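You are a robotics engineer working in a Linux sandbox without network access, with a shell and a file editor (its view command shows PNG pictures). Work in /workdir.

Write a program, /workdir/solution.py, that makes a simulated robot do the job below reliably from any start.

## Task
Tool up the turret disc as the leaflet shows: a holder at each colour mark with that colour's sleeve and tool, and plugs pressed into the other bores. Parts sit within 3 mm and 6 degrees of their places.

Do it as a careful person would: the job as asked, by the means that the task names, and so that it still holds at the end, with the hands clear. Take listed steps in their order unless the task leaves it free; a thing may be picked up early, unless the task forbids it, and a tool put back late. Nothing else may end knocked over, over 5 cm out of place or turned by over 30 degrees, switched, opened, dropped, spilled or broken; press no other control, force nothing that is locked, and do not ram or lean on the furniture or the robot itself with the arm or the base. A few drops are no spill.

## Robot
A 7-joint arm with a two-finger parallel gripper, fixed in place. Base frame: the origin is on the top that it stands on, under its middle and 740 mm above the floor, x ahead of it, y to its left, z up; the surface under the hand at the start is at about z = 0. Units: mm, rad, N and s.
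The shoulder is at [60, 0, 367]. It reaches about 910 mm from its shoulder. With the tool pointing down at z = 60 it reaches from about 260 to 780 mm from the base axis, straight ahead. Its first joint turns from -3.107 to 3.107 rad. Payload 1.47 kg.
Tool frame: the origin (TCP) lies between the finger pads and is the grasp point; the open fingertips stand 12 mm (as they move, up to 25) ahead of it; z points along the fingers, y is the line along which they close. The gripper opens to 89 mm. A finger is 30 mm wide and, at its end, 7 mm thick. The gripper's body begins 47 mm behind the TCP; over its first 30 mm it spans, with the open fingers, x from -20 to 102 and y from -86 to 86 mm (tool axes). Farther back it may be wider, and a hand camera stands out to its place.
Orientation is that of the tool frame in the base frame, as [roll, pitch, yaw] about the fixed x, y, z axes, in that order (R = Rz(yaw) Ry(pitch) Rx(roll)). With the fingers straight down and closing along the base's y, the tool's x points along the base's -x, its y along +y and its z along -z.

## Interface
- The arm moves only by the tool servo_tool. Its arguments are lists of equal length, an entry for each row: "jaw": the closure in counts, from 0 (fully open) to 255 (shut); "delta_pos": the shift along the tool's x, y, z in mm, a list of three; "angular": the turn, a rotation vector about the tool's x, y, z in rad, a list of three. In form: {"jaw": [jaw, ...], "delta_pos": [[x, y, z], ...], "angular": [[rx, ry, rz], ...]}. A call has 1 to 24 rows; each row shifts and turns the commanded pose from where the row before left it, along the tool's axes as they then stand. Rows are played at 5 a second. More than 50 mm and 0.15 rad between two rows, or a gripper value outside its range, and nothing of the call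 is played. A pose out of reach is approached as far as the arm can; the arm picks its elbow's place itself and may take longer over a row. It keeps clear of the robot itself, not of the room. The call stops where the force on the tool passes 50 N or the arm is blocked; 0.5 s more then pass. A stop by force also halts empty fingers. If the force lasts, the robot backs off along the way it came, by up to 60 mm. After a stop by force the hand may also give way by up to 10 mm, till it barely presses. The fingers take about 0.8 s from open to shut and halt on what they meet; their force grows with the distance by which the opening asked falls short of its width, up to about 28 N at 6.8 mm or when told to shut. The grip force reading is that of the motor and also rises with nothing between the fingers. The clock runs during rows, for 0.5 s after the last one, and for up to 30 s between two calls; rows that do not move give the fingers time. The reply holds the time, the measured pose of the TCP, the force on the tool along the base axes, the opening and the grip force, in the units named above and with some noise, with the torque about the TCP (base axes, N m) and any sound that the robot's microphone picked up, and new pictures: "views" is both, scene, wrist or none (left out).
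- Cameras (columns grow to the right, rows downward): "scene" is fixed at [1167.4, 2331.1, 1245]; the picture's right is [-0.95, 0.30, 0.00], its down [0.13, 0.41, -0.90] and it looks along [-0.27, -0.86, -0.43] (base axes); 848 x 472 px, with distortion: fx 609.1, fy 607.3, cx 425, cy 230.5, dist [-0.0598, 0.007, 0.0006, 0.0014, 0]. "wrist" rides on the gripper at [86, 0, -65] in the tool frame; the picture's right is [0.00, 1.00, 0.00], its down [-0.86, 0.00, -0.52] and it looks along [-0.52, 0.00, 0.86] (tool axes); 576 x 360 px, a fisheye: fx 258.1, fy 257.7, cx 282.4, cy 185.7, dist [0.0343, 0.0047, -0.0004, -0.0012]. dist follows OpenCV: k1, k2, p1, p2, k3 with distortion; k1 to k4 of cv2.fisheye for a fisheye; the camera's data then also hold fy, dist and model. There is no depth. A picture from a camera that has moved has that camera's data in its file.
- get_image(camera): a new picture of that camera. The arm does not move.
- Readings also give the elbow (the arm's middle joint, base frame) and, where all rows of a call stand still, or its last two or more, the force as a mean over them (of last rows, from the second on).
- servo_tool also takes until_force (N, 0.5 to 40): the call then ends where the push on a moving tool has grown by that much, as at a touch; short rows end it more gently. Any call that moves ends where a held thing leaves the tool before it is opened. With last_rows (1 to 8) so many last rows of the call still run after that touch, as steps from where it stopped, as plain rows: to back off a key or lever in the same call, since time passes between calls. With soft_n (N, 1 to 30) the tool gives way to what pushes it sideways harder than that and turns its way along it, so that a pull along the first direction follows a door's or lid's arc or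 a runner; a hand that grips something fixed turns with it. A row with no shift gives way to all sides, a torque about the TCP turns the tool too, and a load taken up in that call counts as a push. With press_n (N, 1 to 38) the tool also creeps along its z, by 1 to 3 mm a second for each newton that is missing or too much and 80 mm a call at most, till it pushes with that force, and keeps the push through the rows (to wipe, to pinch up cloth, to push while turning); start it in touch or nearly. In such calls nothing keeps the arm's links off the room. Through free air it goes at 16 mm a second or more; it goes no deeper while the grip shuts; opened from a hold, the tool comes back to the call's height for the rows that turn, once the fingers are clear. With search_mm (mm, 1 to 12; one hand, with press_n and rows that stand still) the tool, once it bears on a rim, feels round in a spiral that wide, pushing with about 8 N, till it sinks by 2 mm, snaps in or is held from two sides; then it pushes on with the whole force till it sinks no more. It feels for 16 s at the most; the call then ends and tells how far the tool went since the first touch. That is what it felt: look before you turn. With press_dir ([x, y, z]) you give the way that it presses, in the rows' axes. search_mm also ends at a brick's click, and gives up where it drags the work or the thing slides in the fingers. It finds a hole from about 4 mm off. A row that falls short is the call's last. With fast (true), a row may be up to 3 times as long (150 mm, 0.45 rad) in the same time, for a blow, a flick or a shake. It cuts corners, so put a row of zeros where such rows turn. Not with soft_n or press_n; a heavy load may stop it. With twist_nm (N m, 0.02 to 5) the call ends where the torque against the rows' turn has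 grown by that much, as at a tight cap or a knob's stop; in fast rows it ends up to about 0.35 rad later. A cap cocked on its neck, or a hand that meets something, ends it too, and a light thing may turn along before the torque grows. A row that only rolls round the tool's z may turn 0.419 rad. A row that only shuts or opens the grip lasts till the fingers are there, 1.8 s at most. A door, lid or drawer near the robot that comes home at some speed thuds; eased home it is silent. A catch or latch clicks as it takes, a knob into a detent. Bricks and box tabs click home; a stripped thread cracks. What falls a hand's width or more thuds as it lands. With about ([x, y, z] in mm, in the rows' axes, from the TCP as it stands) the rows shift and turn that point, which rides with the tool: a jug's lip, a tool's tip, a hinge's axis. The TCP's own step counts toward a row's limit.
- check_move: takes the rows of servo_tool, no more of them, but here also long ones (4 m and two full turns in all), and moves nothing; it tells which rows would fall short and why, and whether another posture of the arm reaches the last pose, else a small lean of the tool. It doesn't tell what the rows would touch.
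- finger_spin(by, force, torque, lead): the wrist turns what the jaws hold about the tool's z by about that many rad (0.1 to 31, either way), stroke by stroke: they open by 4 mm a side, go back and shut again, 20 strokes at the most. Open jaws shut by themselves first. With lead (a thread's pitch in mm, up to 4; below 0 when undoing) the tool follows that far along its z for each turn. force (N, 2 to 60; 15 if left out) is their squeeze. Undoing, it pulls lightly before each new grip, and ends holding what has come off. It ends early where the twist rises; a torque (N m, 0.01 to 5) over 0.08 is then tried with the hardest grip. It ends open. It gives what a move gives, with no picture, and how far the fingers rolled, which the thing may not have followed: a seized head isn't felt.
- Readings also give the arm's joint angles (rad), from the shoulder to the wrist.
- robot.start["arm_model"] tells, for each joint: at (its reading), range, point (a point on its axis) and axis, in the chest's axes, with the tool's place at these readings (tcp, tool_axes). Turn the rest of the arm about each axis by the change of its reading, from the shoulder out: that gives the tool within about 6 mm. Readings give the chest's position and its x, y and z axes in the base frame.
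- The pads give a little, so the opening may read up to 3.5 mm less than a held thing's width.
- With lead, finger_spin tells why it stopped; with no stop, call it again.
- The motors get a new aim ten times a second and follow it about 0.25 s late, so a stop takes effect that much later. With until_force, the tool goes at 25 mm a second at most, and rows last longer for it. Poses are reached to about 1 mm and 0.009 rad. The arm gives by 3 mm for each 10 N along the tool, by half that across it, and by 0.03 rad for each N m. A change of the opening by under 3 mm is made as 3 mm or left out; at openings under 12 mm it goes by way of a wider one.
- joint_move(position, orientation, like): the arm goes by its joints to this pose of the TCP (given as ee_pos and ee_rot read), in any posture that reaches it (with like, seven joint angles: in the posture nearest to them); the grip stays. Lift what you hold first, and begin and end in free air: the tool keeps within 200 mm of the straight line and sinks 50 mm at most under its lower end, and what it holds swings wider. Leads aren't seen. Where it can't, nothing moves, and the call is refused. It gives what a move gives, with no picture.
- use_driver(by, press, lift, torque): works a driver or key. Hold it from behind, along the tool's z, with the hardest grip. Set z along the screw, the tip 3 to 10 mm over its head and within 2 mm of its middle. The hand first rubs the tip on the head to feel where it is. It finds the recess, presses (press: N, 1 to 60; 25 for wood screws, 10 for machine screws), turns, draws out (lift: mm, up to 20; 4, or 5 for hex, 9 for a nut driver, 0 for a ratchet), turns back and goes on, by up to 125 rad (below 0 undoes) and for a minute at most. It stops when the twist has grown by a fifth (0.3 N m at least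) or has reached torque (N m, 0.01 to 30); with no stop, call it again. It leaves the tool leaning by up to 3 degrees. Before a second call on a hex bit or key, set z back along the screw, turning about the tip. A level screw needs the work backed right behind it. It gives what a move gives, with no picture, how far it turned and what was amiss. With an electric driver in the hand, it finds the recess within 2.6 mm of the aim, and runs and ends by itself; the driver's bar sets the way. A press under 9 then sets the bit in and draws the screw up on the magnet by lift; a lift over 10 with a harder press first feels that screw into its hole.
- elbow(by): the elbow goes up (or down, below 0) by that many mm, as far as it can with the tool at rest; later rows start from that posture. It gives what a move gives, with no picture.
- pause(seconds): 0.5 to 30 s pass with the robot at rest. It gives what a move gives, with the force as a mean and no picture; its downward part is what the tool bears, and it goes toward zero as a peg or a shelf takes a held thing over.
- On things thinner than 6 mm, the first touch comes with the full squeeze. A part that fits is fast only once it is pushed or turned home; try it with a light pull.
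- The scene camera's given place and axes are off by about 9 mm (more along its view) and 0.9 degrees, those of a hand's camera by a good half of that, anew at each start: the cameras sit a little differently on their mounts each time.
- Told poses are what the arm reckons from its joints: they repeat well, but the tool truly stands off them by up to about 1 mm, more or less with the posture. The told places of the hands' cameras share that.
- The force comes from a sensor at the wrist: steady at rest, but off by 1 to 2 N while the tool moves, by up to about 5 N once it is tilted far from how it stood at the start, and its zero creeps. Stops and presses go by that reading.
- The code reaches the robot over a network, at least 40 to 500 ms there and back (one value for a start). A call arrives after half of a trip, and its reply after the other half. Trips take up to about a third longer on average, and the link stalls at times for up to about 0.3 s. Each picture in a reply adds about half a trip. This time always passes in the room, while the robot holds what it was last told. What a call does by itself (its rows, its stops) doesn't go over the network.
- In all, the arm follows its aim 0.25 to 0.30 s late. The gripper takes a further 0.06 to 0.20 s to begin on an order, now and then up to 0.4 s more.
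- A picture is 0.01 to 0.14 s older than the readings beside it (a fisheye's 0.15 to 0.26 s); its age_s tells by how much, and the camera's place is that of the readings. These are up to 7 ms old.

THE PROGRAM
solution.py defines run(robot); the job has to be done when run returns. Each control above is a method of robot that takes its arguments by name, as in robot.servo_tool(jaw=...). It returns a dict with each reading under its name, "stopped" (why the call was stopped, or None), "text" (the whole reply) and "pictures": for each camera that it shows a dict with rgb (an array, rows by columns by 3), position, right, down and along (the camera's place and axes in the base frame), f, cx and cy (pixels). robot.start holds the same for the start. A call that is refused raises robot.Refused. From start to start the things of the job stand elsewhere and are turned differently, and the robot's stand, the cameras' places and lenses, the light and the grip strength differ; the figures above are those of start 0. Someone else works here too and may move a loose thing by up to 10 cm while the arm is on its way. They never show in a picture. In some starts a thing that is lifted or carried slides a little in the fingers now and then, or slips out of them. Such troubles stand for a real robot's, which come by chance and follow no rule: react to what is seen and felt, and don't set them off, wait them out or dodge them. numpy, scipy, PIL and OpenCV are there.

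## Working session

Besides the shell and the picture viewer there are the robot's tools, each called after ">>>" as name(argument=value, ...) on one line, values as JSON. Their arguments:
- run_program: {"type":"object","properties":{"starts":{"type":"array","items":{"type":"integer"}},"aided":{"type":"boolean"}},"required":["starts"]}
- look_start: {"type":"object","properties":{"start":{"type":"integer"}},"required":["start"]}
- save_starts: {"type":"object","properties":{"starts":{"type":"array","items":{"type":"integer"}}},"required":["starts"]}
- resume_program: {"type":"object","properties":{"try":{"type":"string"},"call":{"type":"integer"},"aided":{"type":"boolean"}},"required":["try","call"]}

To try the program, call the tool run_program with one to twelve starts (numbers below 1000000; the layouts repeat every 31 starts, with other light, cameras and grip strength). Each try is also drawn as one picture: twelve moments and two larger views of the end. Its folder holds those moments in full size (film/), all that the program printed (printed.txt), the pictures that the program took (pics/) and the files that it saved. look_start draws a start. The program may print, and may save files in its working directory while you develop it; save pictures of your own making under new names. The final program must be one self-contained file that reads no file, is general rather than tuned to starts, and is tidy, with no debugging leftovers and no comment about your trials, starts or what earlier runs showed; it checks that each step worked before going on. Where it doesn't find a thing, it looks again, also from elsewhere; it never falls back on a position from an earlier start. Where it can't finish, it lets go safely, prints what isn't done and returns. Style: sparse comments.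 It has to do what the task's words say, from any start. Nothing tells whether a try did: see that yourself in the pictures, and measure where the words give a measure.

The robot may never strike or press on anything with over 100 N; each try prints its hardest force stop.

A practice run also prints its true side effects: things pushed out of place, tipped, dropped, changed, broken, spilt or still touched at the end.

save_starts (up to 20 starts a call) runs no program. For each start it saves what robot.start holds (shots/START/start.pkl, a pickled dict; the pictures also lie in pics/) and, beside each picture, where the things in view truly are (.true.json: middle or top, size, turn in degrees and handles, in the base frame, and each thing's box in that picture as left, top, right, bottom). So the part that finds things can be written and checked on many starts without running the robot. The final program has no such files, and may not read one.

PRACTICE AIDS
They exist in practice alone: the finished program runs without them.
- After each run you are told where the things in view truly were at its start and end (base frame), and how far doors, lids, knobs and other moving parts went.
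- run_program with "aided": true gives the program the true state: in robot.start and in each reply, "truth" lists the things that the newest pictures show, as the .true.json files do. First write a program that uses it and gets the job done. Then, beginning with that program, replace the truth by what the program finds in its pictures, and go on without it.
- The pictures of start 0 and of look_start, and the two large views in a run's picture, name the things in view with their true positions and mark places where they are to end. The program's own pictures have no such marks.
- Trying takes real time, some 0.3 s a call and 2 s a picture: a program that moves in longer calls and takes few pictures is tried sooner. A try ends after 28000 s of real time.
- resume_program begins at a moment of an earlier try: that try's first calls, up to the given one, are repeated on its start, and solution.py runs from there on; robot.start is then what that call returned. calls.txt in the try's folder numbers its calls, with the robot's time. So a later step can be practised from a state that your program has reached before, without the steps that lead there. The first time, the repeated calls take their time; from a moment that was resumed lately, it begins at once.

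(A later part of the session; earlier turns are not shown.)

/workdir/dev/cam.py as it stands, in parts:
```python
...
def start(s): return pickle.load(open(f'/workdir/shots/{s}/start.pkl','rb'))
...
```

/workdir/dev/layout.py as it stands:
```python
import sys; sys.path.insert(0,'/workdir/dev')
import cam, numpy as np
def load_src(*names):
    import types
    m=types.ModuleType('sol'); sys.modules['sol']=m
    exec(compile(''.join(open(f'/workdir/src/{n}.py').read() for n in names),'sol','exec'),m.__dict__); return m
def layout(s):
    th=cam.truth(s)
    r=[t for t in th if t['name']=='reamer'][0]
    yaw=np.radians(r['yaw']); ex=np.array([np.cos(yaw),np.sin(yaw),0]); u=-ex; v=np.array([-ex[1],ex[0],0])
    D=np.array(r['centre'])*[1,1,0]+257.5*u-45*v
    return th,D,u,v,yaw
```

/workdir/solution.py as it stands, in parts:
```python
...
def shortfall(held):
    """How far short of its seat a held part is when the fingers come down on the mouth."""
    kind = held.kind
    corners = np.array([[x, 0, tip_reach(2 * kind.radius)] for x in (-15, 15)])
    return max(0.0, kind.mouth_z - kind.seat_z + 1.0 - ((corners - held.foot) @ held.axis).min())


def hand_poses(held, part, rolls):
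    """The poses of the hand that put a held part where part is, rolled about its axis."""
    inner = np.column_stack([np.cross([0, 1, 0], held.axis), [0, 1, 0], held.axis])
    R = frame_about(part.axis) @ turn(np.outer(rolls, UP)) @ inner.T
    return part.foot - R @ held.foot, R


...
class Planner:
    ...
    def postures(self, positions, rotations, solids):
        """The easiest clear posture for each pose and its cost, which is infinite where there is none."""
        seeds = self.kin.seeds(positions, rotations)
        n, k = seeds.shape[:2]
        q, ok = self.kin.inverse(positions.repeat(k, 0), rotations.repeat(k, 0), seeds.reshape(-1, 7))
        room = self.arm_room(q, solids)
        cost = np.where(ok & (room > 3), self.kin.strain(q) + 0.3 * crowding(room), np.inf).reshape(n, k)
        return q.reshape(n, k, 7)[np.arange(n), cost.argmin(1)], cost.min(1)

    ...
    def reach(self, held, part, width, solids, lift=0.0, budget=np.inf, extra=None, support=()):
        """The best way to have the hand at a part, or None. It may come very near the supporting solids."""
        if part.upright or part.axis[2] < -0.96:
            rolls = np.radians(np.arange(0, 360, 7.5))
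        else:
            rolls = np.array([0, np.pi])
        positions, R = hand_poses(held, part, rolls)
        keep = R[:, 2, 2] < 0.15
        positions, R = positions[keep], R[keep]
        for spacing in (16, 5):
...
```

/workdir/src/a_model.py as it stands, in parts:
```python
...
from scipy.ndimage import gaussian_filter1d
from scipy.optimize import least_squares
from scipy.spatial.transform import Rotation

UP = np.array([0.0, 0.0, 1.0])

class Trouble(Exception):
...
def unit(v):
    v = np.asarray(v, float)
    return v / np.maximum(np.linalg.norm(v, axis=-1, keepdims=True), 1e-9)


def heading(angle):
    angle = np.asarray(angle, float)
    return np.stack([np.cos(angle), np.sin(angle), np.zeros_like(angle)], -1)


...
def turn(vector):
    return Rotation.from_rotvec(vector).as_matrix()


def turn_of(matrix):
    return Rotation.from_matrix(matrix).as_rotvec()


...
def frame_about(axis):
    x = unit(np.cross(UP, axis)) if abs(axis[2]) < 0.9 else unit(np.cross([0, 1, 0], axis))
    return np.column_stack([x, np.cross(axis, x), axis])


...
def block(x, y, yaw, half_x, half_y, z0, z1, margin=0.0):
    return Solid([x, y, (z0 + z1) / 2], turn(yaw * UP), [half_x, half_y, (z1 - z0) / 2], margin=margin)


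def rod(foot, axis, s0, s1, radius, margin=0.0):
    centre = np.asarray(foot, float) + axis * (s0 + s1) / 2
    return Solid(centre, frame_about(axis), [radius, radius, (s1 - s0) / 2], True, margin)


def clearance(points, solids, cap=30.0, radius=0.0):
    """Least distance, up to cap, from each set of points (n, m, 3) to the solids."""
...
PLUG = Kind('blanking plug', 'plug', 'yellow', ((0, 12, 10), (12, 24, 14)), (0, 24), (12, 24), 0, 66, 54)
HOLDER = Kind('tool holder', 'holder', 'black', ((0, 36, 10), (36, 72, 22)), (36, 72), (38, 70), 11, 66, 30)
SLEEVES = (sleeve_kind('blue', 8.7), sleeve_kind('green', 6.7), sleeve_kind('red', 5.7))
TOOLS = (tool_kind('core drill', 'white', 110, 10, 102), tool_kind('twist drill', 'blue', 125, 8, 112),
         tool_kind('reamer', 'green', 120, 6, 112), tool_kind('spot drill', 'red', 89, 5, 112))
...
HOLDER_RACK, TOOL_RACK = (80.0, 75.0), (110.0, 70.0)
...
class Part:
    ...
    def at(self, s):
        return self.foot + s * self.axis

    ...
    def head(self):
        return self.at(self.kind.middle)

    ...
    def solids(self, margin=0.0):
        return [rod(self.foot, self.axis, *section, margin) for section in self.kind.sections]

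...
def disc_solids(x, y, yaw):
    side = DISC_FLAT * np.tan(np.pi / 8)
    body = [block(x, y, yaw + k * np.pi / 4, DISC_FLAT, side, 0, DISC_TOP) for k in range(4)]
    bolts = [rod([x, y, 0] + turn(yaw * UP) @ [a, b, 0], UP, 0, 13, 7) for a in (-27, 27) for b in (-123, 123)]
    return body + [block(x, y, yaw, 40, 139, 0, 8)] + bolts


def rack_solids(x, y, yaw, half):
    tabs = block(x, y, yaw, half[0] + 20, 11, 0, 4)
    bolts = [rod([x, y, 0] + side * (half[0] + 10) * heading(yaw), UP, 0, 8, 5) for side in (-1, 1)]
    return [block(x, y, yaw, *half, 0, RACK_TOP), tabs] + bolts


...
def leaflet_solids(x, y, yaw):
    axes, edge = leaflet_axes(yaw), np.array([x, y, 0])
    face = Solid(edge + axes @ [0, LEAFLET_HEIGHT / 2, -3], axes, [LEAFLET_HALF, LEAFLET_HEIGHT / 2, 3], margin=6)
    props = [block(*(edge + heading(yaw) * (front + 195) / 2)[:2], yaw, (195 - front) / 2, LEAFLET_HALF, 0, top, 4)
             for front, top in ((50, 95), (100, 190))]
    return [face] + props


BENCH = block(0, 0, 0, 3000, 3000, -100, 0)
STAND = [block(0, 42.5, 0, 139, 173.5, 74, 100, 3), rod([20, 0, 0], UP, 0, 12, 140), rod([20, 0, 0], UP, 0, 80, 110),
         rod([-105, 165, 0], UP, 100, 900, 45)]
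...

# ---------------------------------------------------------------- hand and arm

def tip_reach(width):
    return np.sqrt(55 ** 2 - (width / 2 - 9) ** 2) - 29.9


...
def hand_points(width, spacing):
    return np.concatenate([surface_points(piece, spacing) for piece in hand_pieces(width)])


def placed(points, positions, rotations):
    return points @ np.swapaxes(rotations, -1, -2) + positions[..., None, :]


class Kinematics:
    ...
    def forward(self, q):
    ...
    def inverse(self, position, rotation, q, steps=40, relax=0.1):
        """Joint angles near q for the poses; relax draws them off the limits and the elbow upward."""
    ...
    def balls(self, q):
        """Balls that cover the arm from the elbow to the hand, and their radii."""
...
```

```bash
cd /workdir && cut -c1-220 runs/008_start11/printed.txt | head -90; python3 - <<'E'
import pickle
L=pickle.load(open('runs/008_start11/log.pkl','rb'))
print(len(L)); o=L[3]
for k,v in o.items():
    if k=='pictures': print({a:(b if a!='rgb' else b.shape) for a,b in v['wrist'].items()})
    else: print(k,str(v)[:900])
E
```

```text
jm [400. 200. 300.] [0.] [ 0.53 -0.22  0.    2.35 -0.    1.01  0.18] [ 0.54 -0.22 -0.01  2.35  0.    1.01  0.18] None [-0.4 -0.1 -0.3] 3.8
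STOP stopped in row 12: the force on the tool changed by as much as was asked; the commanded pose now lies on the row's line, as far along as the tool got
table p [330.9 219.3  25. ] F [-0.2, -0.4, 0.5] None M [0.05, -0.01, -0.01] w 27.6 0.0 stopped in row 12: the force on the tool changed by as much as was asked; the commanded pose now lies on the row's line, as far along
table p [330.8 219.3  25. ] F [0.3, -0.4, 0.4] [0.08, -0.28, 0.46] M [0.06, 0.02, 0.0] w 27.6 0.1 None t 10.4 ['truth'] []
STOP stopped in row 9: the force on the tool changed by as much as was asked; the commanded pose now lies on the row's line, as far along as the tool got
disc p [373.7 122.3  91.2] F [-0.1, -0.1, 0.5] None M [0.01, -0.01, 0.0] w 27.6 0.1 stopped in row 9: the force on the tool changed by as much as was asked; the commanded pose now lies on the row's line, as far along as 
disc p [373.7 122.3  91.2] F [-0.2, -0.2, 0.7] [-0.11, -0.08, 0.71] M [0.02, -0.04, 0.01] w 27.6 0.1 None t 18.5 ['truth'] []
jm [430. 257. 260.] [0.] [ 0.61  0.02  0.    2.22 -0.    0.9   0.26] [ 0.52  0.02  0.09  2.22 -0.    0.9   0.26] None [-0.2  0.3 -0.1] 1.6
at p [429.3 257.   38.6] F [-0.2, -0.1, -0.2] [-0.13, -0.27, 0.09] M [0.02, -0.03, 0.0] w 43.6 0.1 None t 27.0 ['truth'] []
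shut p [429.3 257.1  38.8] F [0.0, -0.2, 0.8] [-0.2, -0.23, 0.57] M [0.05, -0.01, 0.0] w 27.6 25.9 None t 29.1 ['truth'] []
lift p [428.9 256.9  68.5] F [-0.1, -0.2, -0.2] None M [0.03, 0.0, 0.0] w 27.6 26.0 None t 30.7 ['truth'] []
up p [429.8 257.  260.2] F [-0.2, 0.1, 0.0] [-0.15, -0.12, -0.07] M [-0.01, -0.03, 0.0] w 27.6 26.2 None t 33.8 ['truth'] []
jm [403. 318. 406.] [0.] [ 0.47  0.06  0.    1.82  0.56  1.49 -2.  ] [ 0.52  0.06 -0.05  1.82  0.56  1.49 -2.  ] None [-0.3  0.3  0. ] 3.6
jm [400. 200. 300.] [0.] [ 0.53 -0.22  0.    2.35 -0.    1.01  0.18] [ 0.53 -0.22  0.    2.35 -0.    1.01  0.19] None [ 0.2  0.1 -0.2] 3.8
jm [438. 132. 260.] [0.] [ 0.34 -0.14  0.    2.4  -0.    0.88 -0.01] [ 0.35 -0.14 -0.02  2.4  -0.    0.88 -0.01] None [ 0.2 -0.5  0.1] 1.5
 step p [438.  131.7 109.1] F [-0.1, -0.3, 0.1] None M [0.05, -0.01, 0.01] w 27.6 25.8 None t 50.2 ['truth'] []
 step p [438.2 132.  107.7] F [-0.2, -0.4, 0.0] None M [0.07, -0.02, 0.01] w 27.6 26.1 None t 51.2 ['truth'] []
 step p [437.9 131.8 105.4] F [-0.1, 0.0, 0.1] None M [0.0, -0.02, 0.0] w 27.6 25.9 None t 52.3 ['truth'] []
 step p [437.9 131.9 104.3] F [-0.2, -0.3, 0.2] None M [0.05, -0.03, 0.0] w 27.6 25.5 None t 53.3 ['truth'] []
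 step p [437.2 132.1 103.1] F [-2.0, 0.1, 0.4] None M [0.05, 0.04, 0.0] w 27.6 25.6 None t 54.3 ['truth'] []
 step p [437.5 131.8 102.3] F [-3.0, -0.5, 3.4] None M [0.03, 0.07, 0.01] w 27.6 26.0 None t 55.4 ['truth'] []
 step p [437.2 132.  101.4] F [-3.8, -1.2, 4.6] None M [0.01, 0.12, 0.01] w 27.6 25.9 None t 56.4 ['truth'] []
 step p [437.3 132.1  99.3] F [-4.2, -1.6, 3.2] None M [-0.02, 0.08, 0.0] w 27.6 25.8 None t 57.4 ['truth'] []
 step p [437.3 132.   98.8] F [-5.0, -2.0, 5.4] None M [-0.02, 0.11, 0.0] w 27.6 26.2 None t 58.4 ['truth'] []
 step p [437.4 132.1  98.3] F [-5.9, -2.2, 8.2] None M [-0.05, 0.16, 0.01] w 27.6 26.4 None t 59.5 ['truth'] []
search p [437.3 131.4  96. ] F [-7.2, 12.3, 8.9] [-1.55, -0.25, 7.92] M [0.46, 0.22, -0.02] w 27.6 25.8 None t 76.5 ['the tool went since the first touch', 'truth'] [[0.0, -0.7, -2.2]]
time: 76.5
ee_pos: [437.3, 131.4, 96.0]
ee_rot: [-3.126, -0.002, 0.353]
contact_force: [-7.2, 12.3, 8.9]
mean force: [-1.55, -0.25, 7.92]
moment: [0.46, 0.22, -0.02]
width: 27.6
grasp_force: 25.8
joint angles: [0.311, 0.271, 0.019, 2.508, 0.028, 0.361, -0.049]
elbow: [183.1, 41.1, 635.0]
joints allow a turn about the tool's z of: [3.84, -3.84]
the tool went since the first touch: [0.0, -0.7, -2.2]
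chest position: [-0.1, 0.0, 367.1]
chest axes: [[1.0, 0.0, 0.0001], [0.0, 1.0, 0.0], [-0.0001, 0.0, 1.0]]
rest p [437.2 131.4  96. ] F [-7.4, 12.4, 8.9] [-7.23, 12.41, 8.94] M [0.45, 0.17, -0.02] w 27.6 26.2 None t 77.8 ['truth'] []
open p [437.2 131.6  96.1] F [-0.4, -0.2, 0.3] [-0.47, -0.2, 0.18] M [0.04, -0.06, 0.0] w 42.4 0.1 None t 80.2 ['truth'] []
[{'name': 'blanking plug', 'centre': [438.0, 132.0, 70.0], 'size': [28.0, 28.0, 24.0], 'yaw': 12.0, 'tilt': 3, 'foot_top_z': [57.0, 83.0]}]
jm [398. 371. 260.] [0.] [ 0.83  0.18  0.    2.02 -0.    0.94  0.48] [ 0.84  0.18 -0.01  2.02  0.    0.94  0.48] None [-0.1  1.3 -0.1] 1.8
at p [398.3 370.8  38.8] F [-0.2, -0.3, 0.2] [-0.09, -0.29, 0.23] M [0.05, -0.03, 0.0] w 42.4 0.1 None t 91.8 ['truth'] []
shut p [398.3 370.8  38.7] F [-0.3, -0.3, 0.3] [-0.09, -0.27, 0.29] M [0.05, -0.04, 0.0] w 27.6 25.8 None t 94.0 ['truth'] []
lift p [398.2 370.8  68.8] F [-0.2, -0.2, 0.1] None M [0.03, -0.03, 0.01] w 27.6 26.0 None t 95.5 ['truth'] []
up p [397.3 371.3 259.9] F [-0.4, -0.1, 0.0] [-0.25, -0.18, -0.15] M [0.02, -0.06, 0.0] w 27.6 25.5 None t 98.8 ['truth'] []
jm [364.  58. 260.] [0.] [ 0.19 -0.47  0.    2.69 -0.    0.92 -0.16] [ 0.19 -0.47 -0.    2.69 -0.    0.92 -0.16] None [-0.6  0.1  0. ] 2.0
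 step p [365.4  58.2 108.9] F [-0.1, 0.2, -0.2] None M [-0.03, -0.02, 0.0] w 27.6 26.2 None t 105.9 ['truth'] []
 step p [364.9  58.2 107.1] F [-0.4, -0.3, 0.0] None M [0.05, -0.06, 0.0] w 27.6 25.9 None t 107.0 ['truth'] []
 step p [365.2  58.2 105.7] F [0.0, 0.0, 0.1] None M [0.01, 0.0, 0.0] w 27.6 25.6 None t 108.0 ['truth'] []
 step p [365.4  58.4 104.4] F [-0.5, 0.0, 0.6] None M [-0.01, -0.02, 0.0] w 27.6 26.1 None t 109.0 ['truth'] []
 step p [365.2  58.4 104.2] F [-2.8, -0.6, 5.2] None M [0.05, -0.03, 0.0] w 27.6 25.6 None t 110.1 ['truth'] []
 step p [364.9  58.5 103.9] F [-3.8, -0.5, 8.5] None M [0.01, 0.04, 0.0] w 27.6 25.8 None t 111.1 ['truth'] []
search p [362.8  58.   91.6] F [-0.4, 0.3, 0.9] [-3.72, -0.45, 10.46] M [0.0, -0.07, -0.02] w 27.6 25.7 stopped in row 2: it sank and bears again, or is held from two sides; the commanded pose is now the measured one t 1
time: 115.2
ee_pos: [362.8, 58.0, 91.6]
ee_rot: [-3.138, 0.002, 0.347]
contact_force: [-0.4, 0.3, 0.9]
mean force: [-3.72, -0.45, 10.46]
moment: [0.0, -0.07, -0.02]
width: 27.6
grasp_force: 25.7
joint angles: [0.187, 0.089, 0.003, 2.819, 0.014, 0.236, -0.171]
elbow: [136.9, 15.2, 653.9]
joints allow a turn about the tool's z of: [3.316, -2.967]
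the tool went since the first touch: [-2.0, -0.5, -12.1]
chest position: [-0.1, 0.0, 367.1]
chest axes: [[1.0, 0.0, 0.0], [0.0, 1.0, 0.0], [0.0, 0.0, 1.0]]
heard: snap
stopped in row 2: it sank and bears again, or is held from two sides; the commanded p
rest p [362.8  58.   91.6] F [-0.9, 0.1, 0.8] [-0.61, -0.03, 0.8] M [0.01, -0.1, -0.04] w 27.6 25.6 None t 116.3 ['truth'] []
open p [362.8  58.   91.5] F [-0.5, -0.3, 0.2] [-0.4, -0.12, 0.39] M [0.04, -0.07, 0.01] w 42.4 0.1 None t 118.5 ['truth'] []
[{'name': 'blanking plug', 'centre': [363.0, 58.0, 66.0], 'size': [28.0, 28.0, 24.0], 'yaw': 121.0, 'tilt': 0, 'foot_top_z': [54.0, 78.0]}]
jm [534. 220. 260.] [0.] [ 0.43  0.24  0.    1.94 -0.    0.96  0.09] [ 0.44  0.24 -0.    1.94  0.    0.96  0.08] None [-0.2 -0.1  0. ] 2.7
at p [534.1 220.2  72.3] F [-0.2, -0.2, 0.2] [-0.15, -0.27, 0.05] M [0.02, -0.03, -0.01] w 60.4 0.0 None t 131.9 ['truth'] []
shut p [534.2 220.1  72.3] F [-0.2, -0.4, 0.3] [-0.19, -0.26, 0.09] M [0.07, -0.02, 0.0] w 43.6 26.2 None t 134.1 ['truth'] []
lift p [532.7 220.2 101.1] F [-0.4, -0.3, -4.2] None M [0.05, -0.05, 0.0] w 43.6 25.9 None t 135.6 ['truth'] []
up p [533.4 220.3 260.5] F [-0.2, -0.3, -4.0] [-0.25, -0.4, -4.26] M [0.05, -0.03, 0.0] w 43.6 26.0 None t 138.6 ['truth'] []
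jm [403. 318. 406.] [0.] [ 0.47  0.06  0.    1.82  0.56  1.49 -2.  ] [ 0.45  0.05  0.02  1.82  0.56  1.48 -2.  ] None [ 0.2 -0.2 -0.7] 3.3
jm [400. 200. 300.] [0.] [ 0.53 -0.22  0.    2.35 -0.    1.01  0.18] [ 0.53 -0.22  0.    2.36  0.    1.    0.18] None [-0.1 -0.1 -1. ] 3.7
jm [490.   6. 260.] [0.] [ 0.01 -0.04  0.    2.3  -0.    0.89 -0.33] [ 0.04 -0.05 -0.02  2.3   0.    0.89 -0.34] None [-0.2  1.3  0. ] 2.4
 step p [489.6   6.5 141. ] F [-0.4, 0.0, -4.5] None M [0.0, -0.05, 0.0] w 43.6 26.0 None t 156.9 ['truth'] []
 step p [489.5   6.4 139.9] F [-0.2, -0.2, -4.5] None M [0.02, -0.04, 0.0] w 43.6 26.1 None t 157.9 ['truth'] []
 step p [489.6   6.3 138.4] F [-0.5, -0.3, -4.5] None M [0.05, -0.07, 0.0] w 43.6 25.8 None t 158.9 ['truth'] []
 step p [489.8   6.3 136.7] F [-0.4, -0.4, -4.1] None M [0.06, -0.06, 0.01] w 43.6 25.2 None t 160.0 ['truth'] []
 step p [489.8   6.1 135.2] F [-0.1, -0.7, -4.4] None M [0.06, -0.02, 0.0] w 43.6 26.0 None t 161.0 ['truth'] []
 step p [489.7   6.3 133.8] F [0.0, -0.5, -4.6] None M [0.03, -0.03, 0.01] w 43.6 25.2 None t 162.0 ['truth'] []
 step p [489.5   6.2 132.4] F [0.1, -0.3, -4.8] None M [0.01, -0.03, 0.0] w 43.6 25.8 None t 163.1 ['truth'] []
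40
stopped None
text time: 29.1
ee_pos: [429.3, 257.1, 38.8]
ee_rot: [3.141, -0.002, 0.349]
contact_force: [0.0, -0.2, 0.8]
mean force: [-0.2, -0.23, 0.57]
moment: [0.05, -0.01, 0.0]
width: 27.6
grasp_force: 25.9
joint angles: [0.592, 0.55, 0.014, 2.29, -0.024, 0.3, 0.276]
elbow: [224.0, 110.9, 590.1]
joints allow a turn about the tool's z of: [3.665, -4.189]
chest position: [-0.1, 0.0, 367.1]
chest axes: [[1.0, 0.0, 0.0], [0.0, 1.0, 0.0], [0.0, 0.0, 1.0]]
time 29.1
ee_pos [429.3, 257.1, 38.8]
ee_rot [3.141, -0.002, 0.349]
contact_force [0.0, -0.2, 0.8]
mean force [-0.2, -0.23, 0.57]
moment [0.05, -0.01, 0.0]
width 27.6
grasp_force 25.9
joint angles [0.592, 0.55, 0.014, 2.29, -0.024, 0.3, 0.276]
elbow [224.0, 110.9, 590.1]
joints allow a turn about the tool's z of [3.665, -4.189]
chest position [-0.1, 0.0, 367.1]
chest axes [[1.0, 0.0, 0.0], [0.0, 1.0, 0.0], [0.0, 0.0, 1.0]]
truth [{'name': 'tool holder', 'centre': [728.0, 348.0, 36.0], 'size': [44.0, 44.0, 72.0], 'yaw': -131.0, 'tilt': 0, 'foot_top_z': [0.0, 72.0]}, {'name': 'red sleeve', 'centre': [289.0, -24.0, 19.0], 'size': [28.0, 28.0, 38.0], 'yaw': 75.0, 'tilt': 0, 'foot_top_z': [0.0, 38.0]}, {'name': 'spot drill', 'centre': [326.0, -117.0, 51.0], 'size': [10.0, 10.0, 89.0], 'yaw': -135.0, 'tilt': 0, 'foot_top_z': [6.0, 95.0]}, {'name': 'tool holder', 'centre': [534.0, 220.0, 36.0], 'size': [44.0, 44.0, 72.0], 'yaw': 73.0, 'tilt': 0, 'foot_top_z': [0.0, 72.0]}, {'name': 'green sleeve', 'centre': [218.0, -126.0, 25.0], 'size': [28.0, 28.0, 38.0], 'yaw': -135.0, 'tilt': 0, 'foot_top_z': [6.0, 44.0]}, {'name': 'reamer', 'centre': [287.0, -156.0, 66.0], 'size': [12.0, 12.0, 120.0], 'yaw': -135.0, 'tilt': 0, 'foot_top_z': [6.0, 126.0]}, {'name': 'tool holder', 'centre': [711.0, 209.0, 42.0], 'size': [44.0, 44.0,
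{'position': array([509.9, 285.8, 103.7]), 'right': array([ 3.428e-01, -9.394e-01, -8.000e-04]), 'down': array([-0.8051, -0.2942,  0.5151]), 'along': array([-0.4842, -0.1759, -0.8571]), 'f': 258.1, 'cx': 282.4, 'cy': 185.7, 'fy': 257.7, 'dist': array([ 0.0343,  0.0047, -0.0004, -0.0012]), 'model': 'fisheye', 'age_s': 0.259, 'rgb': (360, 576, 3)}
```

```bash
cd /workdir && python3 - <<'E'
import re
p='src/a_model.py'; s=open(p).read()
old=s[s.index("STAND = ["):s.index("# ---------------------------------------------------------------- hand and arm")]
new='''STAND = [block(0, 43, 0, 135.5, 171, 75, 100, 3), rod([0, 0, 0], UP, 0, 80, 122), rod([-105, 165, 0], UP, 100, 900, 45)]
COLUMN = [rod([60, 0, 0], UP, 100, 420, 61, 3), block(0, 0, 0, 45, 25, 100, 150)]


'''
s=s.replace(old,new)
open(p,'w').write(s)
E
cat > src/b_plan.py <<'E'


# ---------------------------------------------------------------- planning

@dataclass
class Grasp:
    held: Part          # in the tool frame
    cost: float


@dataclass
class Reach:
    """A pose of the hand at a part, with its posture, its opening and the straight way out."""
    position: np.ndarray
    rotation: np.ndarray
    joints: np.ndarray
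    width: float
    lift: float
    out: np.ndarray
    cost: float


def pad_overlap(held):
    kind = held.kind
    s = np.arange(kind.grip[0] + 0.25, kind.grip[1], 0.5)
    x, _, z = held.at(s[:, None]).T
    tip = tip_reach(2 * kind.radius)
    return 0.5 * np.count_nonzero((np.abs(x) < 14) & (z < tip - 1) & (z > tip - 38))


def shortfall(held):
    """How far short of its seat a held part is when the fingers come down on the mouth."""
    kind = held.kind
    corners = np.array([[x, 0, tip_reach(2 * kind.radius)] for x in (-15, 15)])
    return max(0.0, kind.mouth_z - kind.seat_z + 1.0 - ((corners - held.foot) @ held.axis).min())


@lru_cache(None)
def grasps_for(kind):
    tip, (g0, g1) = tip_reach(2 * kind.radius), kind.grip
    wanted = min(g1 - g0 - 3, 22)
    if kind.group == 'tool':
        spots = [(s, depth) for s in (g1 - 14, max(g0 + 12, 0.55 * kind.length)) for depth in (3.5, 12)]
    else:
        spots = [((g0 + g1) / 2, depth) for depth in ((7, 14) if kind.group == 'holder' else (3.5, 7))]
    leans = np.radians([0, 4, 8, 12, 17, 23, 30, 37, 45, 53, 62, 75, 90, 110, 135])
    grasps = []
    for lean in np.concatenate([leans, -leans[1:]]):
        axis = np.array([np.sin(lean), 0, -np.cos(lean)])
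        for s, depth in spots:
            for x in (0, 6, -6, 10, -10):
                held = Part(kind, np.array([x, 0, tip - depth]) - s * axis, axis)
                overlap, points = pad_overlap(held), held.points()
                if overlap >= 0.55 * wanted and points[np.abs(points[:, 0]) < 32, 2].min(initial=0) > -42:
                    cost = 3.5 * abs(lean) + (x / 7) ** 2 + 4 * max(0, 1 - overlap / wanted) + 0.12 * shortfall(held)
                    grasps.append(Grasp(held, cost))
    return sorted(grasps, key=lambda g: g.cost)


def hand_poses(held, part, rolls):
    """The poses of the hand that put a held part where part is, rolled about its axis."""
    x = unit(np.cross([0, 1, 0], held.axis))
    inner = np.column_stack([x, np.cross(held.axis, x), held.axis])
    R = frame_about(part.axis) @ turn(np.outer(rolls, UP)) @ inner.T
    return part.foot - R @ held.foot, R


def crowding(room):
    return 12 * np.maximum(0, 1 - room / 9) ** 2 + 0.03 * np.maximum(0, 25 - room)


class Planner:
    def __init__(self, kinematics):
        self.kin = kinematics

    def arm_room(self, q, solids):
        centres, radii = self.kin.balls(q)
        own = clearance(centres[:, 3:], COLUMN, radius=radii[3:] - 22)
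        return np.minimum(clearance(centres, solids + STAND + [BENCH], radius=radii), own)

    def hand_room(self, positions, rotations, width, solids, held=None, spacing=6):
        points = hand_points(int(round(width)), spacing)
        if held is not None:
            points = np.concatenate([points, held.points()])
        return clearance(placed(points, positions, rotations), solids + STAND + COLUMN)

    def postures(self, positions, rotations, solids):
        """The easiest clear posture for each pose and its cost, which is infinite where there is none."""
        seeds = self.kin.seeds(positions, rotations)
        n, k = seeds.shape[:2]
        q, ok = self.kin.inverse(positions.repeat(k, 0), rotations.repeat(k, 0), seeds.reshape(-1, 7))
        room = self.arm_room(q, solids)
        cost = np.where(ok & (room > 3), self.kin.strain(q) + 0.3 * crowding(room), np.inf).reshape(n, k)
        return q.reshape(n, k, 7)[np.arange(n), cost.argmin(1)], cost.min(1)

    def way_out(self, position, rotation, width, solids, held, lift):
        """The clearest straight way out in the plane of the fingers, both empty and with the part lifted first."""
        side = unit(np.cross(rotation[:, 1], UP))
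        back = np.arctan2(-rotation[:, 2] @ side, -rotation[2, 2])
        steps = np.array([7, 14, 22, 32, 42, BACK_OFF])[:, None]
        R = np.tile(rotation, (len(steps), 1, 1))
        shut = 2 * held.kind.radius
        rising = self.hand_room(position + steps / BACK_OFF * lift * UP, R, shut, solids).min()
        best = (-np.inf, UP, 0)
        for slant in dict.fromkeys(np.round([0, 0.5 * back, back, 1.6 * back, 0.2, -0.2, 0.45, -0.45], 1)):
            out = np.cos(slant) * UP + np.sin(slant) * side
            raised = position + lift * UP + steps * out
            room = min(rising, self.hand_room(position + steps * out, R, width, solids).min(),
                       self.hand_room(raised, R, shut, solids, held).min())
            if room - 2 * abs(slant) > best[0]:
                best = (room - 2 * abs(slant), out, room)
            if room > min(9, rising - 0.1):
                break
        return best[1], best[2]

    def reach(self, held, part, solids, lift, budget=np.inf, support=(), banned=()):
        """The best way to have the hand at a part, or None. It may come very near the supporting solids."""
        rolls = np.radians(np.arange(0, 360, 5)) if abs(part.axis[2]) > 0.96 else np.array([0, np.pi])
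        positions, R = hand_poses(held, part, rolls)
        keep = R[:, 2, 2] < 0.15
        for other in banned:
            keep &= np.einsum('nij,ij->n', R, other) < 2.95
        widths = 2 * part.kind.radius + np.array([7, 14])
        for spacing in (16, 5):
            positions, R = positions[keep], R[keep]
            if not len(R):
                return None
            low = clearance(placed(hand_points(int(widths[0]), 16), positions, R), [BENCH, *support])
            room = self.hand_room(positions, R, widths[0], solids, spacing=spacing)
            room = np.minimum(room, np.where(low > 0.7, 3 * low + 6, 0))
            keep = (room > 1) & (crowding(room) < budget)
        positions, R, room = positions[keep], R[keep], room[keep]
        if not len(R):
            return None
        joints, strain = self.postures(positions, R, solids)
        best = None
        for k in np.argsort(strain + crowding(room))[:8]:
            if strain[k] + crowding(room[k]) >= budget:
                break
            width = widths[int(room[k] > 11)]
            out, free = self.way_out(positions[k], R[k], width, solids, held, lift)
            cost = strain[k] + crowding(min(free, room[k]))
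            above = positions[k] + lift * UP + BACK_OFF * out
            if free > 1 and cost < budget and self.kin.inverse(above, R[k], joints[k][None], 15, 0)[1][0]:
                best, budget = Reach(positions[k], R[k], joints[k], width, lift, out, cost), cost
        return best

    def line_is_clear(self, a, b, width, held, solids, ends):
        """Whether the straight joint path keeps its distance, which may be less near the ends of the route."""
        q = np.linspace(a, b, int(np.abs(b - a).max() / 0.025) + 2)
        positions, R = self.kin.forward(q)[:2]
        room = np.minimum(self.hand_room(positions, R, width, solids + [BENCH], held, 16), self.arm_room(q, solids))
        needed = np.min([free - 1.5 + 0.08 * np.linalg.norm(positions - end, axis=1) for end, free in ends], 0)
        return (room >= np.minimum(needed, 20)).all()

    def stopovers(self, q):
        position, R = (a[0] for a in self.kin.forward(q[None])[:2])
        base = self.kin.points[0] * [1, 1, 0]
        outward, radius = unit((position - base) * [1, 1, 0]), np.hypot(*(position - base)[:2])
        inward = np.clip(radius, 330, 520) - radius
        spots = np.array([position + rise * UP + share * inward * outward
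                          for rise in (45, 110, 200, 300) for share in (0, 0.4, 1)])
        lifted, ok = self.kin.inverse(spots, R, np.tile(q, (len(spots), 1)), 25, 0)
        plain = [[np.arctan2(outward[1], outward[0]), shoulder, 0, 2.0, 0, 1.14 - shoulder, roll]
                 for shoulder in (-0.15, -0.5) for roll in (0, q[6])]
        return [*lifted[ok], *np.clip(plain, self.kin.low + 0.05, self.kin.high - 0.05)]

    def route(self, start, goal, width, held, solids):
        """Postures that lead from start to goal on clear straight joint paths."""
        both = np.array([start, goal])
        positions, R = self.kin.forward(both)[:2]
        room = np.minimum(self.hand_room(positions, R, width, solids + [BENCH], held, 16), self.arm_room(both, solids))
        ends = list(zip(positions, room))
        if self.line_is_clear(start, goal, width, held, solids, ends):
            return [goal]
        nodes = np.array([start, goal] + self.stopovers(start) + self.stopovers(goal))
        cost = np.abs((nodes[:, None] - nodes) * [1.5, 2, 1, 1.5, 0.7, 0.7, 0.4]).sum(2) + 0.3
        cost[0, 1] = cost[1, 0] = np.inf
        clear = set()
        while True:
            before = dijkstra(cost, indices=0, return_predecessors=True)[1]
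            if before[1] < 0:
                raise Trouble('there is no clear way for the arm')
            path = [1]
            while path[0]:
                path.insert(0, before[path[0]])
            for i, j in zip(path, path[1:]):
                if (i, j) not in clear and not self.line_is_clear(nodes[i], nodes[j], width, held, solids, ends):
                    cost[i, j] = cost[j, i] = np.inf
                    break
                clear.add((i, j))
            else:
                return list(nodes[path[1:]])
E
cat > src/c_arm.py <<'E'


# ---------------------------------------------------------------- moving

class Arm:
    def __init__(self, robot):
        self.robot, self.jaw = robot, 0
        self.kin = Kinematics(robot.start)
        self.note(robot.start)

    def note(self, reply):
        self.reply, self.stopped, self.width = reply, reply.get('stopped'), reply['width']
        self.position, self.joints = np.array(reply['ee_pos'], float), np.array(reply['joint angles'], float)
        self.rotation = Rotation.from_euler('xyz', reply['ee_rot']).as_matrix()
        self.force = np.array(reply.get('mean force') or reply['contact_force'], float)

    def rows_to(self, position, rotation, step):
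        twist = turn_of(self.rotation.T @ rotation)
        n = int(max(np.linalg.norm(position - self.position) / step, np.linalg.norm(twist) / 0.12)) + 1
        n = min(n, 24)
        frames = self.rotation @ turn(np.outer(np.arange(n) / n, twist))
        shifts = (position - self.position) / n @ frames
        return dict(jaw=[self.jaw] * n, delta_pos=shifts.tolist(), angular=[(twist / n).tolist()] * n)

    def slide(self, position, rotation=None, step=20, **options):
        rows = self.rows_to(position, self.rotation if rotation is None else rotation, step)
        self.note(self.robot.servo_tool(**rows, views='none', **options))

    def settle(self, position, rotation):
        for _ in range(3):
            self.slide(position, rotation, 8, until_force=12)
            if self.stopped or np.linalg.norm(position - self.position) < 0.5:
                return

    def stand(self, rows=2, views='none', **options):
        still = [[0, 0, 0]] * rows
        self.note(self.robot.servo_tool(jaw=[self.jaw] * rows, delta_pos=still, angular=still, views=views, **options))

    def press(self, force, rows, direction=-UP, **options):
        self.stand(rows, press_n=force, press_dir=(direction @ self.rotation).tolist(), **options)

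    def open_to(self, width):
        self.jaw = int(np.clip(round((88.8 - width) / 0.348), 0, 255))
        self.stand(3)

    def can_slide(self, *positions, rotation):
        steps = np.diff([self.position, *positions], axis=0) @ rotation
        still = [[0, 0, 0]] * len(steps)
        reply = self.robot.check_move(jaw=[self.jaw] * len(steps), delta_pos=steps.tolist(), angular=still)
        return 'fall short' not in reply['text']

    def swing(self, goal):
        path = np.linspace(self.joints, goal, int(np.abs((goal - self.joints) * [1, 1, 1, 1, 1, 1, 0.5]).max() / 0.8) + 2)
        for q, position, rotation in zip(path[1:], *self.kin.forward(path[1:])[:2]):
            angles = Rotation.from_matrix(rotation).as_euler('xyz')
            try:
                self.note(self.robot.joint_move(position=position.tolist(), orientation=angles.tolist(), like=q.tolist()))
            except self.robot.Refused as why:
                raise Trouble(f'a move was refused: {why}') from None
            if self.stopped:
                return
E
sed -i 's/^from scipy.optimize import least_squares/from scipy.optimize import least_squares\nfrom scipy.sparse.csgraph import dijkstra/; s/^UP = np.array(\[0.0, 0.0, 1.0\])/UP = np.array([0.0, 0.0, 1.0])\nBACK_OFF = 52.0/' src/a_model.py
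cat > dev/feas.py <<'E'
from layout import *
import time
S=load_src('a_model','b_plan'); globals().update({k:v for k,v in vars(S).items() if not k.startswith('__')})
K={k.name:k for k in (PLUG,HOLDER)+SLEEVES+TOOLS}
for s in map(int,sys.argv[1:]):
    th,D,u,v,yaw=layout(s); st=cam.start(s); pl=Planner(Kinematics(st))
    parts=[Part(K[t['name']],np.array([*t['centre'][:2],t['foot_top_z'][0]])) for t in th if t['name'] in K and not t['tilt']]
    for nm,uu in (('blue sleeve',-340),('green sleeve',-285)):
        if not any(t['name']==nm for t in th): parts.append(Part(K[nm],D+uu*u-25*v+6*UP))
    fix=disc_solids(*D[:2],yaw+np.pi/2)+rack_solids(*(D-285*u+10*v)[:2],yaw,TOOL_RACK)+rack_solids(*(D+260*u+50*v)[:2],yaw,HOLDER_RACK)
    for t in th:
        if t['name']=='leaflet':
            ly=np.radians(t['yaw'])+np.pi/2; fix+=leaflet_solids(*(np.array(t['centre'])-96*heading(ly))[:2],ly)
    for p in parts:
        if p.kind.group=='sleeve' and np.hypot(p.foot[0]-60,p.foot[1])>260 or p.kind.group=='tool' and np.hypot(p.foot[0]-60,p.foot[1])>240: continue
        if p.kind.group in('plug','holder') and np.hypot(p.foot[0]-60,p.foot[1])<760: continue
        t0=time.time()
        sol=fix+[x for q in parts if q is not p and not(p.kind.group=='tool' and q.kind.group!='tool') for x in q.solids(0.5)]
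        best=None; bc=30
        for g in grasps_for(p.kind):
            if g.cost>=bc-2: break
            r=pl.reach(g.held,p,sol,22 if p.foot[2]==6 else 6,bc-g.cost-0.3)
            if r: best=(g,r); bc=g.cost+r.cost
        if best:
            g,r=best; print(s,p.kind.name,p.foot.round(),'lean %.0f'%np.degrees(np.arcsin(g.held.axis[0])),'x %.0f'%g.held.head[0],'yaw %.0f'%np.degrees(np.arctan2(r.rotation[1,0],r.rotation[0,0])),'w %.0f cost %.1f %.1f'%(r.width,r.cost,bc),r.joints.round(2),r.out.round(2),'%.0fs'%(time.time()-t0),end=' ')
            t0=time.time(); q=pl.kin.inverse(r.position+r.lift*UP+BACK_OFF*r.out,r.rotation,r.joints[None],15,0)[0][0]
            try: print(len(pl.route(q,np.array(st['joint angles']),28,g.held,sol)),'%.1fs'%(time.time()-t0),flush=True)
            except Trouble as e: print(e,flush=True)
        else: print(s,p.kind.name,p.foot.round(),'NONE','%.0fs'%(time.time()-t0),flush=True)
E
cd dev; export OMP_NUM_THREADS=1; (timeout 500 python3 feas.py 25 2 4 7 > f1.txt 2>&1 &) ; timeout 500 python3 feas.py 23 17 5 0 > f2.txt 2>&1; sleep 20; cat f1.txt f2.txt
```

```text
25 red sleeve [190.  92.   0.] lean 4 x 0 yaw 170 w 42 cost 1.4 1.8 [ 0.45  0.3  -0.1   2.77 -2.69 -0.15  0.08] [0. 0. 1.] 0s 1 0.0s
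25 spot drill [ 255. -117.    6.] lean 0 x 0 yaw 15 w 24 cost 2.1 2.1 [-0.54 -0.09 -0.    3.09  0.    0.14 -0.8 ] [0. 0. 1.] 1s 1 0.0s
25 green sleeve [ 147. -126.    6.] NONE 9s
25 reamer [ 216. -156.    6.] lean -4 x 3 yaw -25 w 26 cost 1.9 2.2 [-0.78 -0.29  0.    3.06 -0.05  0.44 -0.29] [0. 0. 1.] 1s 1 0.0s
25 blue sleeve [ 108. -165.    6.] lean 8 x 0 yaw 110 w 35 cost 2.4 3.1 [-1.48  0.38  0.31  2.64  2.77 -0.3   0.41] [0. 0. 1.] 1s there is no clear way for the arm
25 twist drill [ 177. -195.    6.] lean 0 x 0 yaw -90 w 30 cost 2.1 2.1 [-1.03 -0.34 -0.    3.1   0.    0.38  0.54] [0. 0. 1.] 0s 2 0.0s
2 tool holder [ 800. -181.    6.] lean 12 x 0 yaw -15 w 58 cost 0.5 1.2 [-0.24  1.28 -0.    0.8  -0.01  0.85  0.03] [0. 0. 1.] 1s 1 0.0s
2 green sleeve [ 215. -143.    6.] lean 4 x 0 yaw -130 w 35 cost 1.7 2.0 [-0.57  0.32  0.07  2.65  2.68 -0.2  -0.92] [0. 0. 1.] 0s 3 0.1s
2 tool holder [ 775. -396.    0.] lean 30 x 0 yaw -30 w 58 cost 0.0 1.8 [-0.5   1.34 -0.    0.86 -0.02  0.42  0.03] [0. 0. 1.] 4s 1 0.0s
2 blue sleeve [ 160. -143.    6.] lean 4 x 6 yaw 100 w 35 cost 2.4 3.5 [-0.92  0.32 -0.23  2.69 -2.73 -0.23 -0.15] [ 0.02 -0.1   1.  ] 1s there is no clear way for the arm
2 core drill [ 132. -213.    6.] lean 0 x 0 yaw -35 w 34 cost 2.1 2.1 [-1.25 -0.25 -0.    3.11  0.    0.28 -0.63] [0. 0. 1.] 0s 1 0.0s
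2 blanking plug [858. -89.   0.] lean 23 x -2 yaw -25 w 42 cost 0.4 2.5 [-0.07  1.51 -0.03  0.56 -0.18  0.71  0.48] [0. 0. 1.] 3s 1 0.0s
4 green sleeve [218. -55.   6.] lean 4 x 0 yaw -95 w 35 cost 2.0 2.3 [ 0.1   0.24 -0.09  2.82  2.64 -0.1  -0.97] [0. 0. 1.] 0s there is no clear way for the arm
4 blue sleeve [179. -94.   6.] lean 4 x 0 yaw 5 w 35 cost 2.5 2.8 [-1.45  0.19  0.34  2.93 -2.52 -0.    1.31] [0. 0. 1.] 0s 2 0.1s
4 twist drill [ 248. -124.    6.] lean 0 x 0 yaw -0 w 30 cost 2.1 2.1 [-0.58 -0.35 -0.    3.11 -0.    0.39 -0.58] [0. 0. 1.] 0s 1 0.0s
4 core drill [ 209. -163.    6.] lean 0 x 0 yaw -100 w 34 cost 2.5 2.5 [-1.07 -0.27  0.36  3.11  0.33  0.3   0.71] [0. 0. 1.] 1s 2 0.0s
7 red sleeve [265. 129.   8.] lean 0 x 6 yaw 85 w 35 cost 2.7 3.4 [ 0.54  0.12  0.    3.03  0.   -0.   -0.94] [-0.03 -0.39  0.92] 0s 2 0.0s
7 green sleeve [243. -35.   6.] lean 4 x 0 yaw -95 w 35 cost 1.7 2.0 [ 0.1   0.28  0.    2.74  2.66 -0.15 -0.91] [0. 0. 1.] 0s there is no clear way for the arm
7 blue sleeve [243. -90.   6.] lean 4 x 0 yaw 45 w 35 cost 1.7 2.0 [-0.71  0.3  -0.02  2.7  -2.66 -0.16  1.16] [0. 0. 1.] 0s there is no clear way for the arm
23 green sleeve [ -90. -182.    6.] lean 0 x 0 yaw -100 w 35 cost 1.8 1.8 [-2.26  0.13  0.    3.03  0.   -0.02 -0.52] [0. 0. 1.] 0s 1 0.0s
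23 blue sleeve [-129. -144.    6.] lean 0 x -6 yaw -105 w 35 cost 7.8 8.5 [-2.48  0.14  0.    3.01  0.   -0.01 -0.64] [-0.1  -0.38  0.92] 2s 2 0.0s
17 red sleeve [232. -35.   0.] lean 12 x 0 yaw -135 w 35 cost 2.2 3.2 [ 0.14  0.42  0.04  2.63  2.66 -0.3  -0.14] [0.28 0.28 0.92] 1s 2 0.1s
17 spot drill [ 255. -117.    6.] lean 0 x 0 yaw 15 w 24 cost 2.1 2.1 [-0.54 -0.09 -0.    3.09 -0.    0.14 -0.8 ] [0. 0. 1.] 0s 1 0.0s
17 green sleeve [ 147. -126.    6.] NONE 10s
17 reamer [ 216. -156.    6.] lean -4 x 3 yaw -25 w 26 cost 1.9 2.2 [-0.78 -0.29  0.    3.06 -0.05  0.43 -0.29] [0. 0. 1.] 1s 1 0.0s
17 twist drill [ 177. -195.    6.] lean 0 x 0 yaw -90 w 30 cost 2.1 2.1 [-1.03 -0.34 -0.    3.1  -0.    0.38  0.54] [0. 0. 1.] 0s 2 0.0s
17 blue sleeve [ 108. -165.    6.] lean 8 x 0 yaw 110 w 35 cost 2.4 3.1 [-1.47  0.38  0.31  2.64  2.77 -0.3   0.41] [0. 0. 1.] 0s there is no clear way for the arm
5 green sleeve [ 115. -193.    6.] lean 4 x 0 yaw 45 w 35 cost 1.8 2.1 [-1.38  0.33 -0.14  2.65 -2.7  -0.23  0.41] [0. 0. 1.] 0s there is no clear way for the arm
5 tool holder [ 744. -404.    0.] lean 37 x 0 yaw -80 w 51 cost 1.0 3.2 [-0.39  1.42 -0.07  0.68 -0.67  0.8   1.43] [0. 0. 1.] 3s 2 0.0s
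5 blue sleeve [  60. -193.    6.] lean 4 x 0 yaw 60 w 35 cost 2.0 2.3 [-1.53  0.34 -0.22  2.65 -2.73 -0.25 -0.05] [0. 0. 1.] 0s there is no clear way for the arm
5 blanking plug [ 816. -100.    0.] lean 12 x -1 yaw -10 w 42 cost 0.0 1.1 [-0.13  1.38 -0.    0.72 -0.01  0.83  0.05] [0. 0. 1.] 1s 1 0.0s
0 green sleeve [ 218. -126.    6.] lean 4 x 0 yaw -135 w 35 cost 1.7 2.0 [-0.5   0.32  0.08  2.67  2.68 -0.2  -0.76] [0. 0. 1.] 0s there is no clear way for the arm
0 blue sleeve [ 179. -165.    6.] lean 4 x 0 yaw 5 w 35 cost 1.7 2.0 [-1.22  0.29  0.01  2.71 -2.66 -0.14  1.37] [0. 0. 1.] 0s there is no clear way for the arm
```

```bash
cd /workdir/dev && cat > m6.py <<'E'
from layout import *
S=load_src('a_model','b_plan'); globals().update({k:v for k,v in vars(S).items() if not k.startswith('__')})
K={k.name:k for k in (PLUG,HOLDER)+SLEEVES+TOOLS}
np.set_printoptions(suppress=True,linewidth=200)
s=0
th,D,u,v,yaw=layout(s); st=cam.start(s); pl=Planner(Kinematics(st))
print(pl.kin.low,pl.kin.high); print(pl.kin.points,pl.kin.zero)
q=np.array([-0.5,0.32,0.08,2.67,2.68,-0.2,-0.76])
P,R=pl.kin.forward(q[None])[:2]
q=pl.kin.inverse(P+74*UP,R,q[None],15,0)[0][0]; print(q)
for x in pl.stopovers(q):
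    P,R=pl.kin.forward(x[None])[:2]
    print(x.round(2),P.round(),pl.arm_room(x[None],[]).round(),pl.hand_room(P,R,28,[]).round())
g=np.array(st['joint angles'])
Q=np.linspace(pl.stopovers(q)[-5],pl.stopovers(q)[-4],12); P,R=pl.kin.forward(Q)[:2]
print(P.round(),pl.arm_room(Q,[]).round(),pl.hand_room(P,R,28,[]).round())
print(pl.arm_room(np.array([g]),[]))
E
python3 m6.py
```

```text
[-3.05433 -2.02458 -3.05433 -0.05236 -3.05433 -1.65806 -3.05433] [3.05433 2.05949 3.05433 3.15905 3.05433 3.10669 3.05433]
[[ 59.9   0.  367. ]
 [ 59.9   0.  367. ]
 [ 59.9   0.  660. ]
 [ 96.   38.2 660. ]
 [327.8 283.6 563.4]
 [327.8 283.6 563.4]
 [380.1 338.9 466.4]] [ 0.71105  0.00017  0.1028   2.07205 -0.00017  1.06867 -2.32775]
[-0.93954643  0.05290239  0.42827131  2.66647293  2.94167597 -0.4561813  -1.12182446]
[-0.98  0.06  0.43  2.46  2.99 -0.64 -1.22] [[ 259. -155.  179.]] [30.] [30.]
[-0.94  0.29  0.41  2.18  2.87 -0.73 -1.13] [[ 320. -203.  179.]] [30.] [30.]
[-1.    0.17  0.45  2.12  2.96 -0.9  -1.24] [[ 320. -203.  244.]] [30.] [30.]
[-0.66 -0.15  0.    2.    0.    1.29  0.  ] [[ 403. -267.  398.]] [30.] [30.]
[-0.66 -0.15  0.    2.    0.    1.29 -1.12] [[ 403. -267.  398.]] [30.] [30.]
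[-0.66 -0.5   0.    2.    0.    1.64  0.  ] [[ 311. -196.  504.]] [10.] [30.]
[-0.66 -0.5   0.    2.    0.    1.64 -1.12] [[ 311. -196.  504.]] [10.] [30.]
[[ 320. -203.  244.]
 [ 347. -287.  256.]
 [ 388. -355.  292.]
 [ 439. -396.  340.]
 [ 491. -407.  390.]
 [ 536. -392.  430.]
 [ 567. -358.  454.]
 [ 577. -317.  458.]
 [ 565. -280.  445.]
 [ 529. -258.  424.]
 [ 474. -254.  405.]
 [ 403. -267.  398.]] [30. 30. 30. 30. 30. 30. 30. 30. 30. 30. 30. 30.] [30. 30. 30. 30. 30. 30. 30. 30. 30. 30. 30. 30.]
[30.]
```

```bash
cd /workdir/dev && cat >> m6.py <<'E'
P,R=(a[0] for a in pl.kin.forward(q[None])[:2])
sp=np.array([P+r*UP for r in (20,45,110,200,300)])
for n in (10,25,60):
    qq,ok=pl.kin.inverse(sp,R,np.tile(q,(5,1)),n,0); print(qq.round(2),ok,(pl.kin.forward(qq)[0]-sp).round(1))
E
python3 m6.py | tail -30
```

```text
 [ 474. -254.  405.]
 [ 403. -267.  398.]] [30. 30. 30. 30. 30. 30. 30. 30. 30. 30. 30. 30.] [30. 30. 30. 30. 30. 30. 30. 30. 30. 30. 30. 30.]
[30.]
[[-0.97 -0.02  0.43  2.66  3.01 -0.52 -1.23]
 [-0.95 -0.1   0.38  2.64  3.01 -0.61 -1.32]
 [-0.85 -0.26  0.24  2.57  3.01 -0.85 -1.4 ]
 [-0.83 -0.39  0.19  2.4   3.01 -1.14 -1.45]
 [-0.87 -0.42  0.19  2.13  3.01 -1.43 -1.49]] [False False False False False] [[ -0.9  -1.9   0.1]
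 [ -7.  -13.9   1.7]
 [-14.1 -24.    4.5]
 [-18.9 -27.2   6.5]
 [-21.5 -26.1   7.1]]
[[-0.97 -0.02  0.42  2.66  3.01 -0.52 -1.23]
 [-0.86 -0.1   0.3   2.64  3.01 -0.61 -1.3 ]
 [-0.65 -0.26  0.07  2.57  3.01 -0.85 -1.32]
 [-0.6  -0.38  0.02  2.41  3.01 -1.14 -1.34]
 [-0.63 -0.41  0.04  2.14  3.01 -1.43 -1.38]] [False False False False False] [[ -0.8  -1.8   0.1]
 [ -5.6 -11.2   1.3]
 [ -6.9 -13.    1.7]
 [ -8.  -13.8   2. ]
 [-10.2 -15.5   2.7]]
[[-0.96 -0.02  0.42  2.66  3.01 -0.52 -1.23]
 [-0.72 -0.1   0.16  2.64  3.01 -0.61 -1.28]
 [-0.47 -0.26 -0.07  2.57  3.01 -0.85 -1.26]
 [-0.42 -0.39 -0.1   2.41  3.01 -1.14 -1.26]
 [-0.41 -0.42 -0.1   2.15  3.01 -1.43 -1.28]] [False False False False False] [[-0.8 -1.8  0.1]
 [-3.5 -7.1  0.7]
 [-1.6 -3.2  0.3]
 [-1.3 -2.6  0.2]
 [-2.2 -4.2  0.4]]
```

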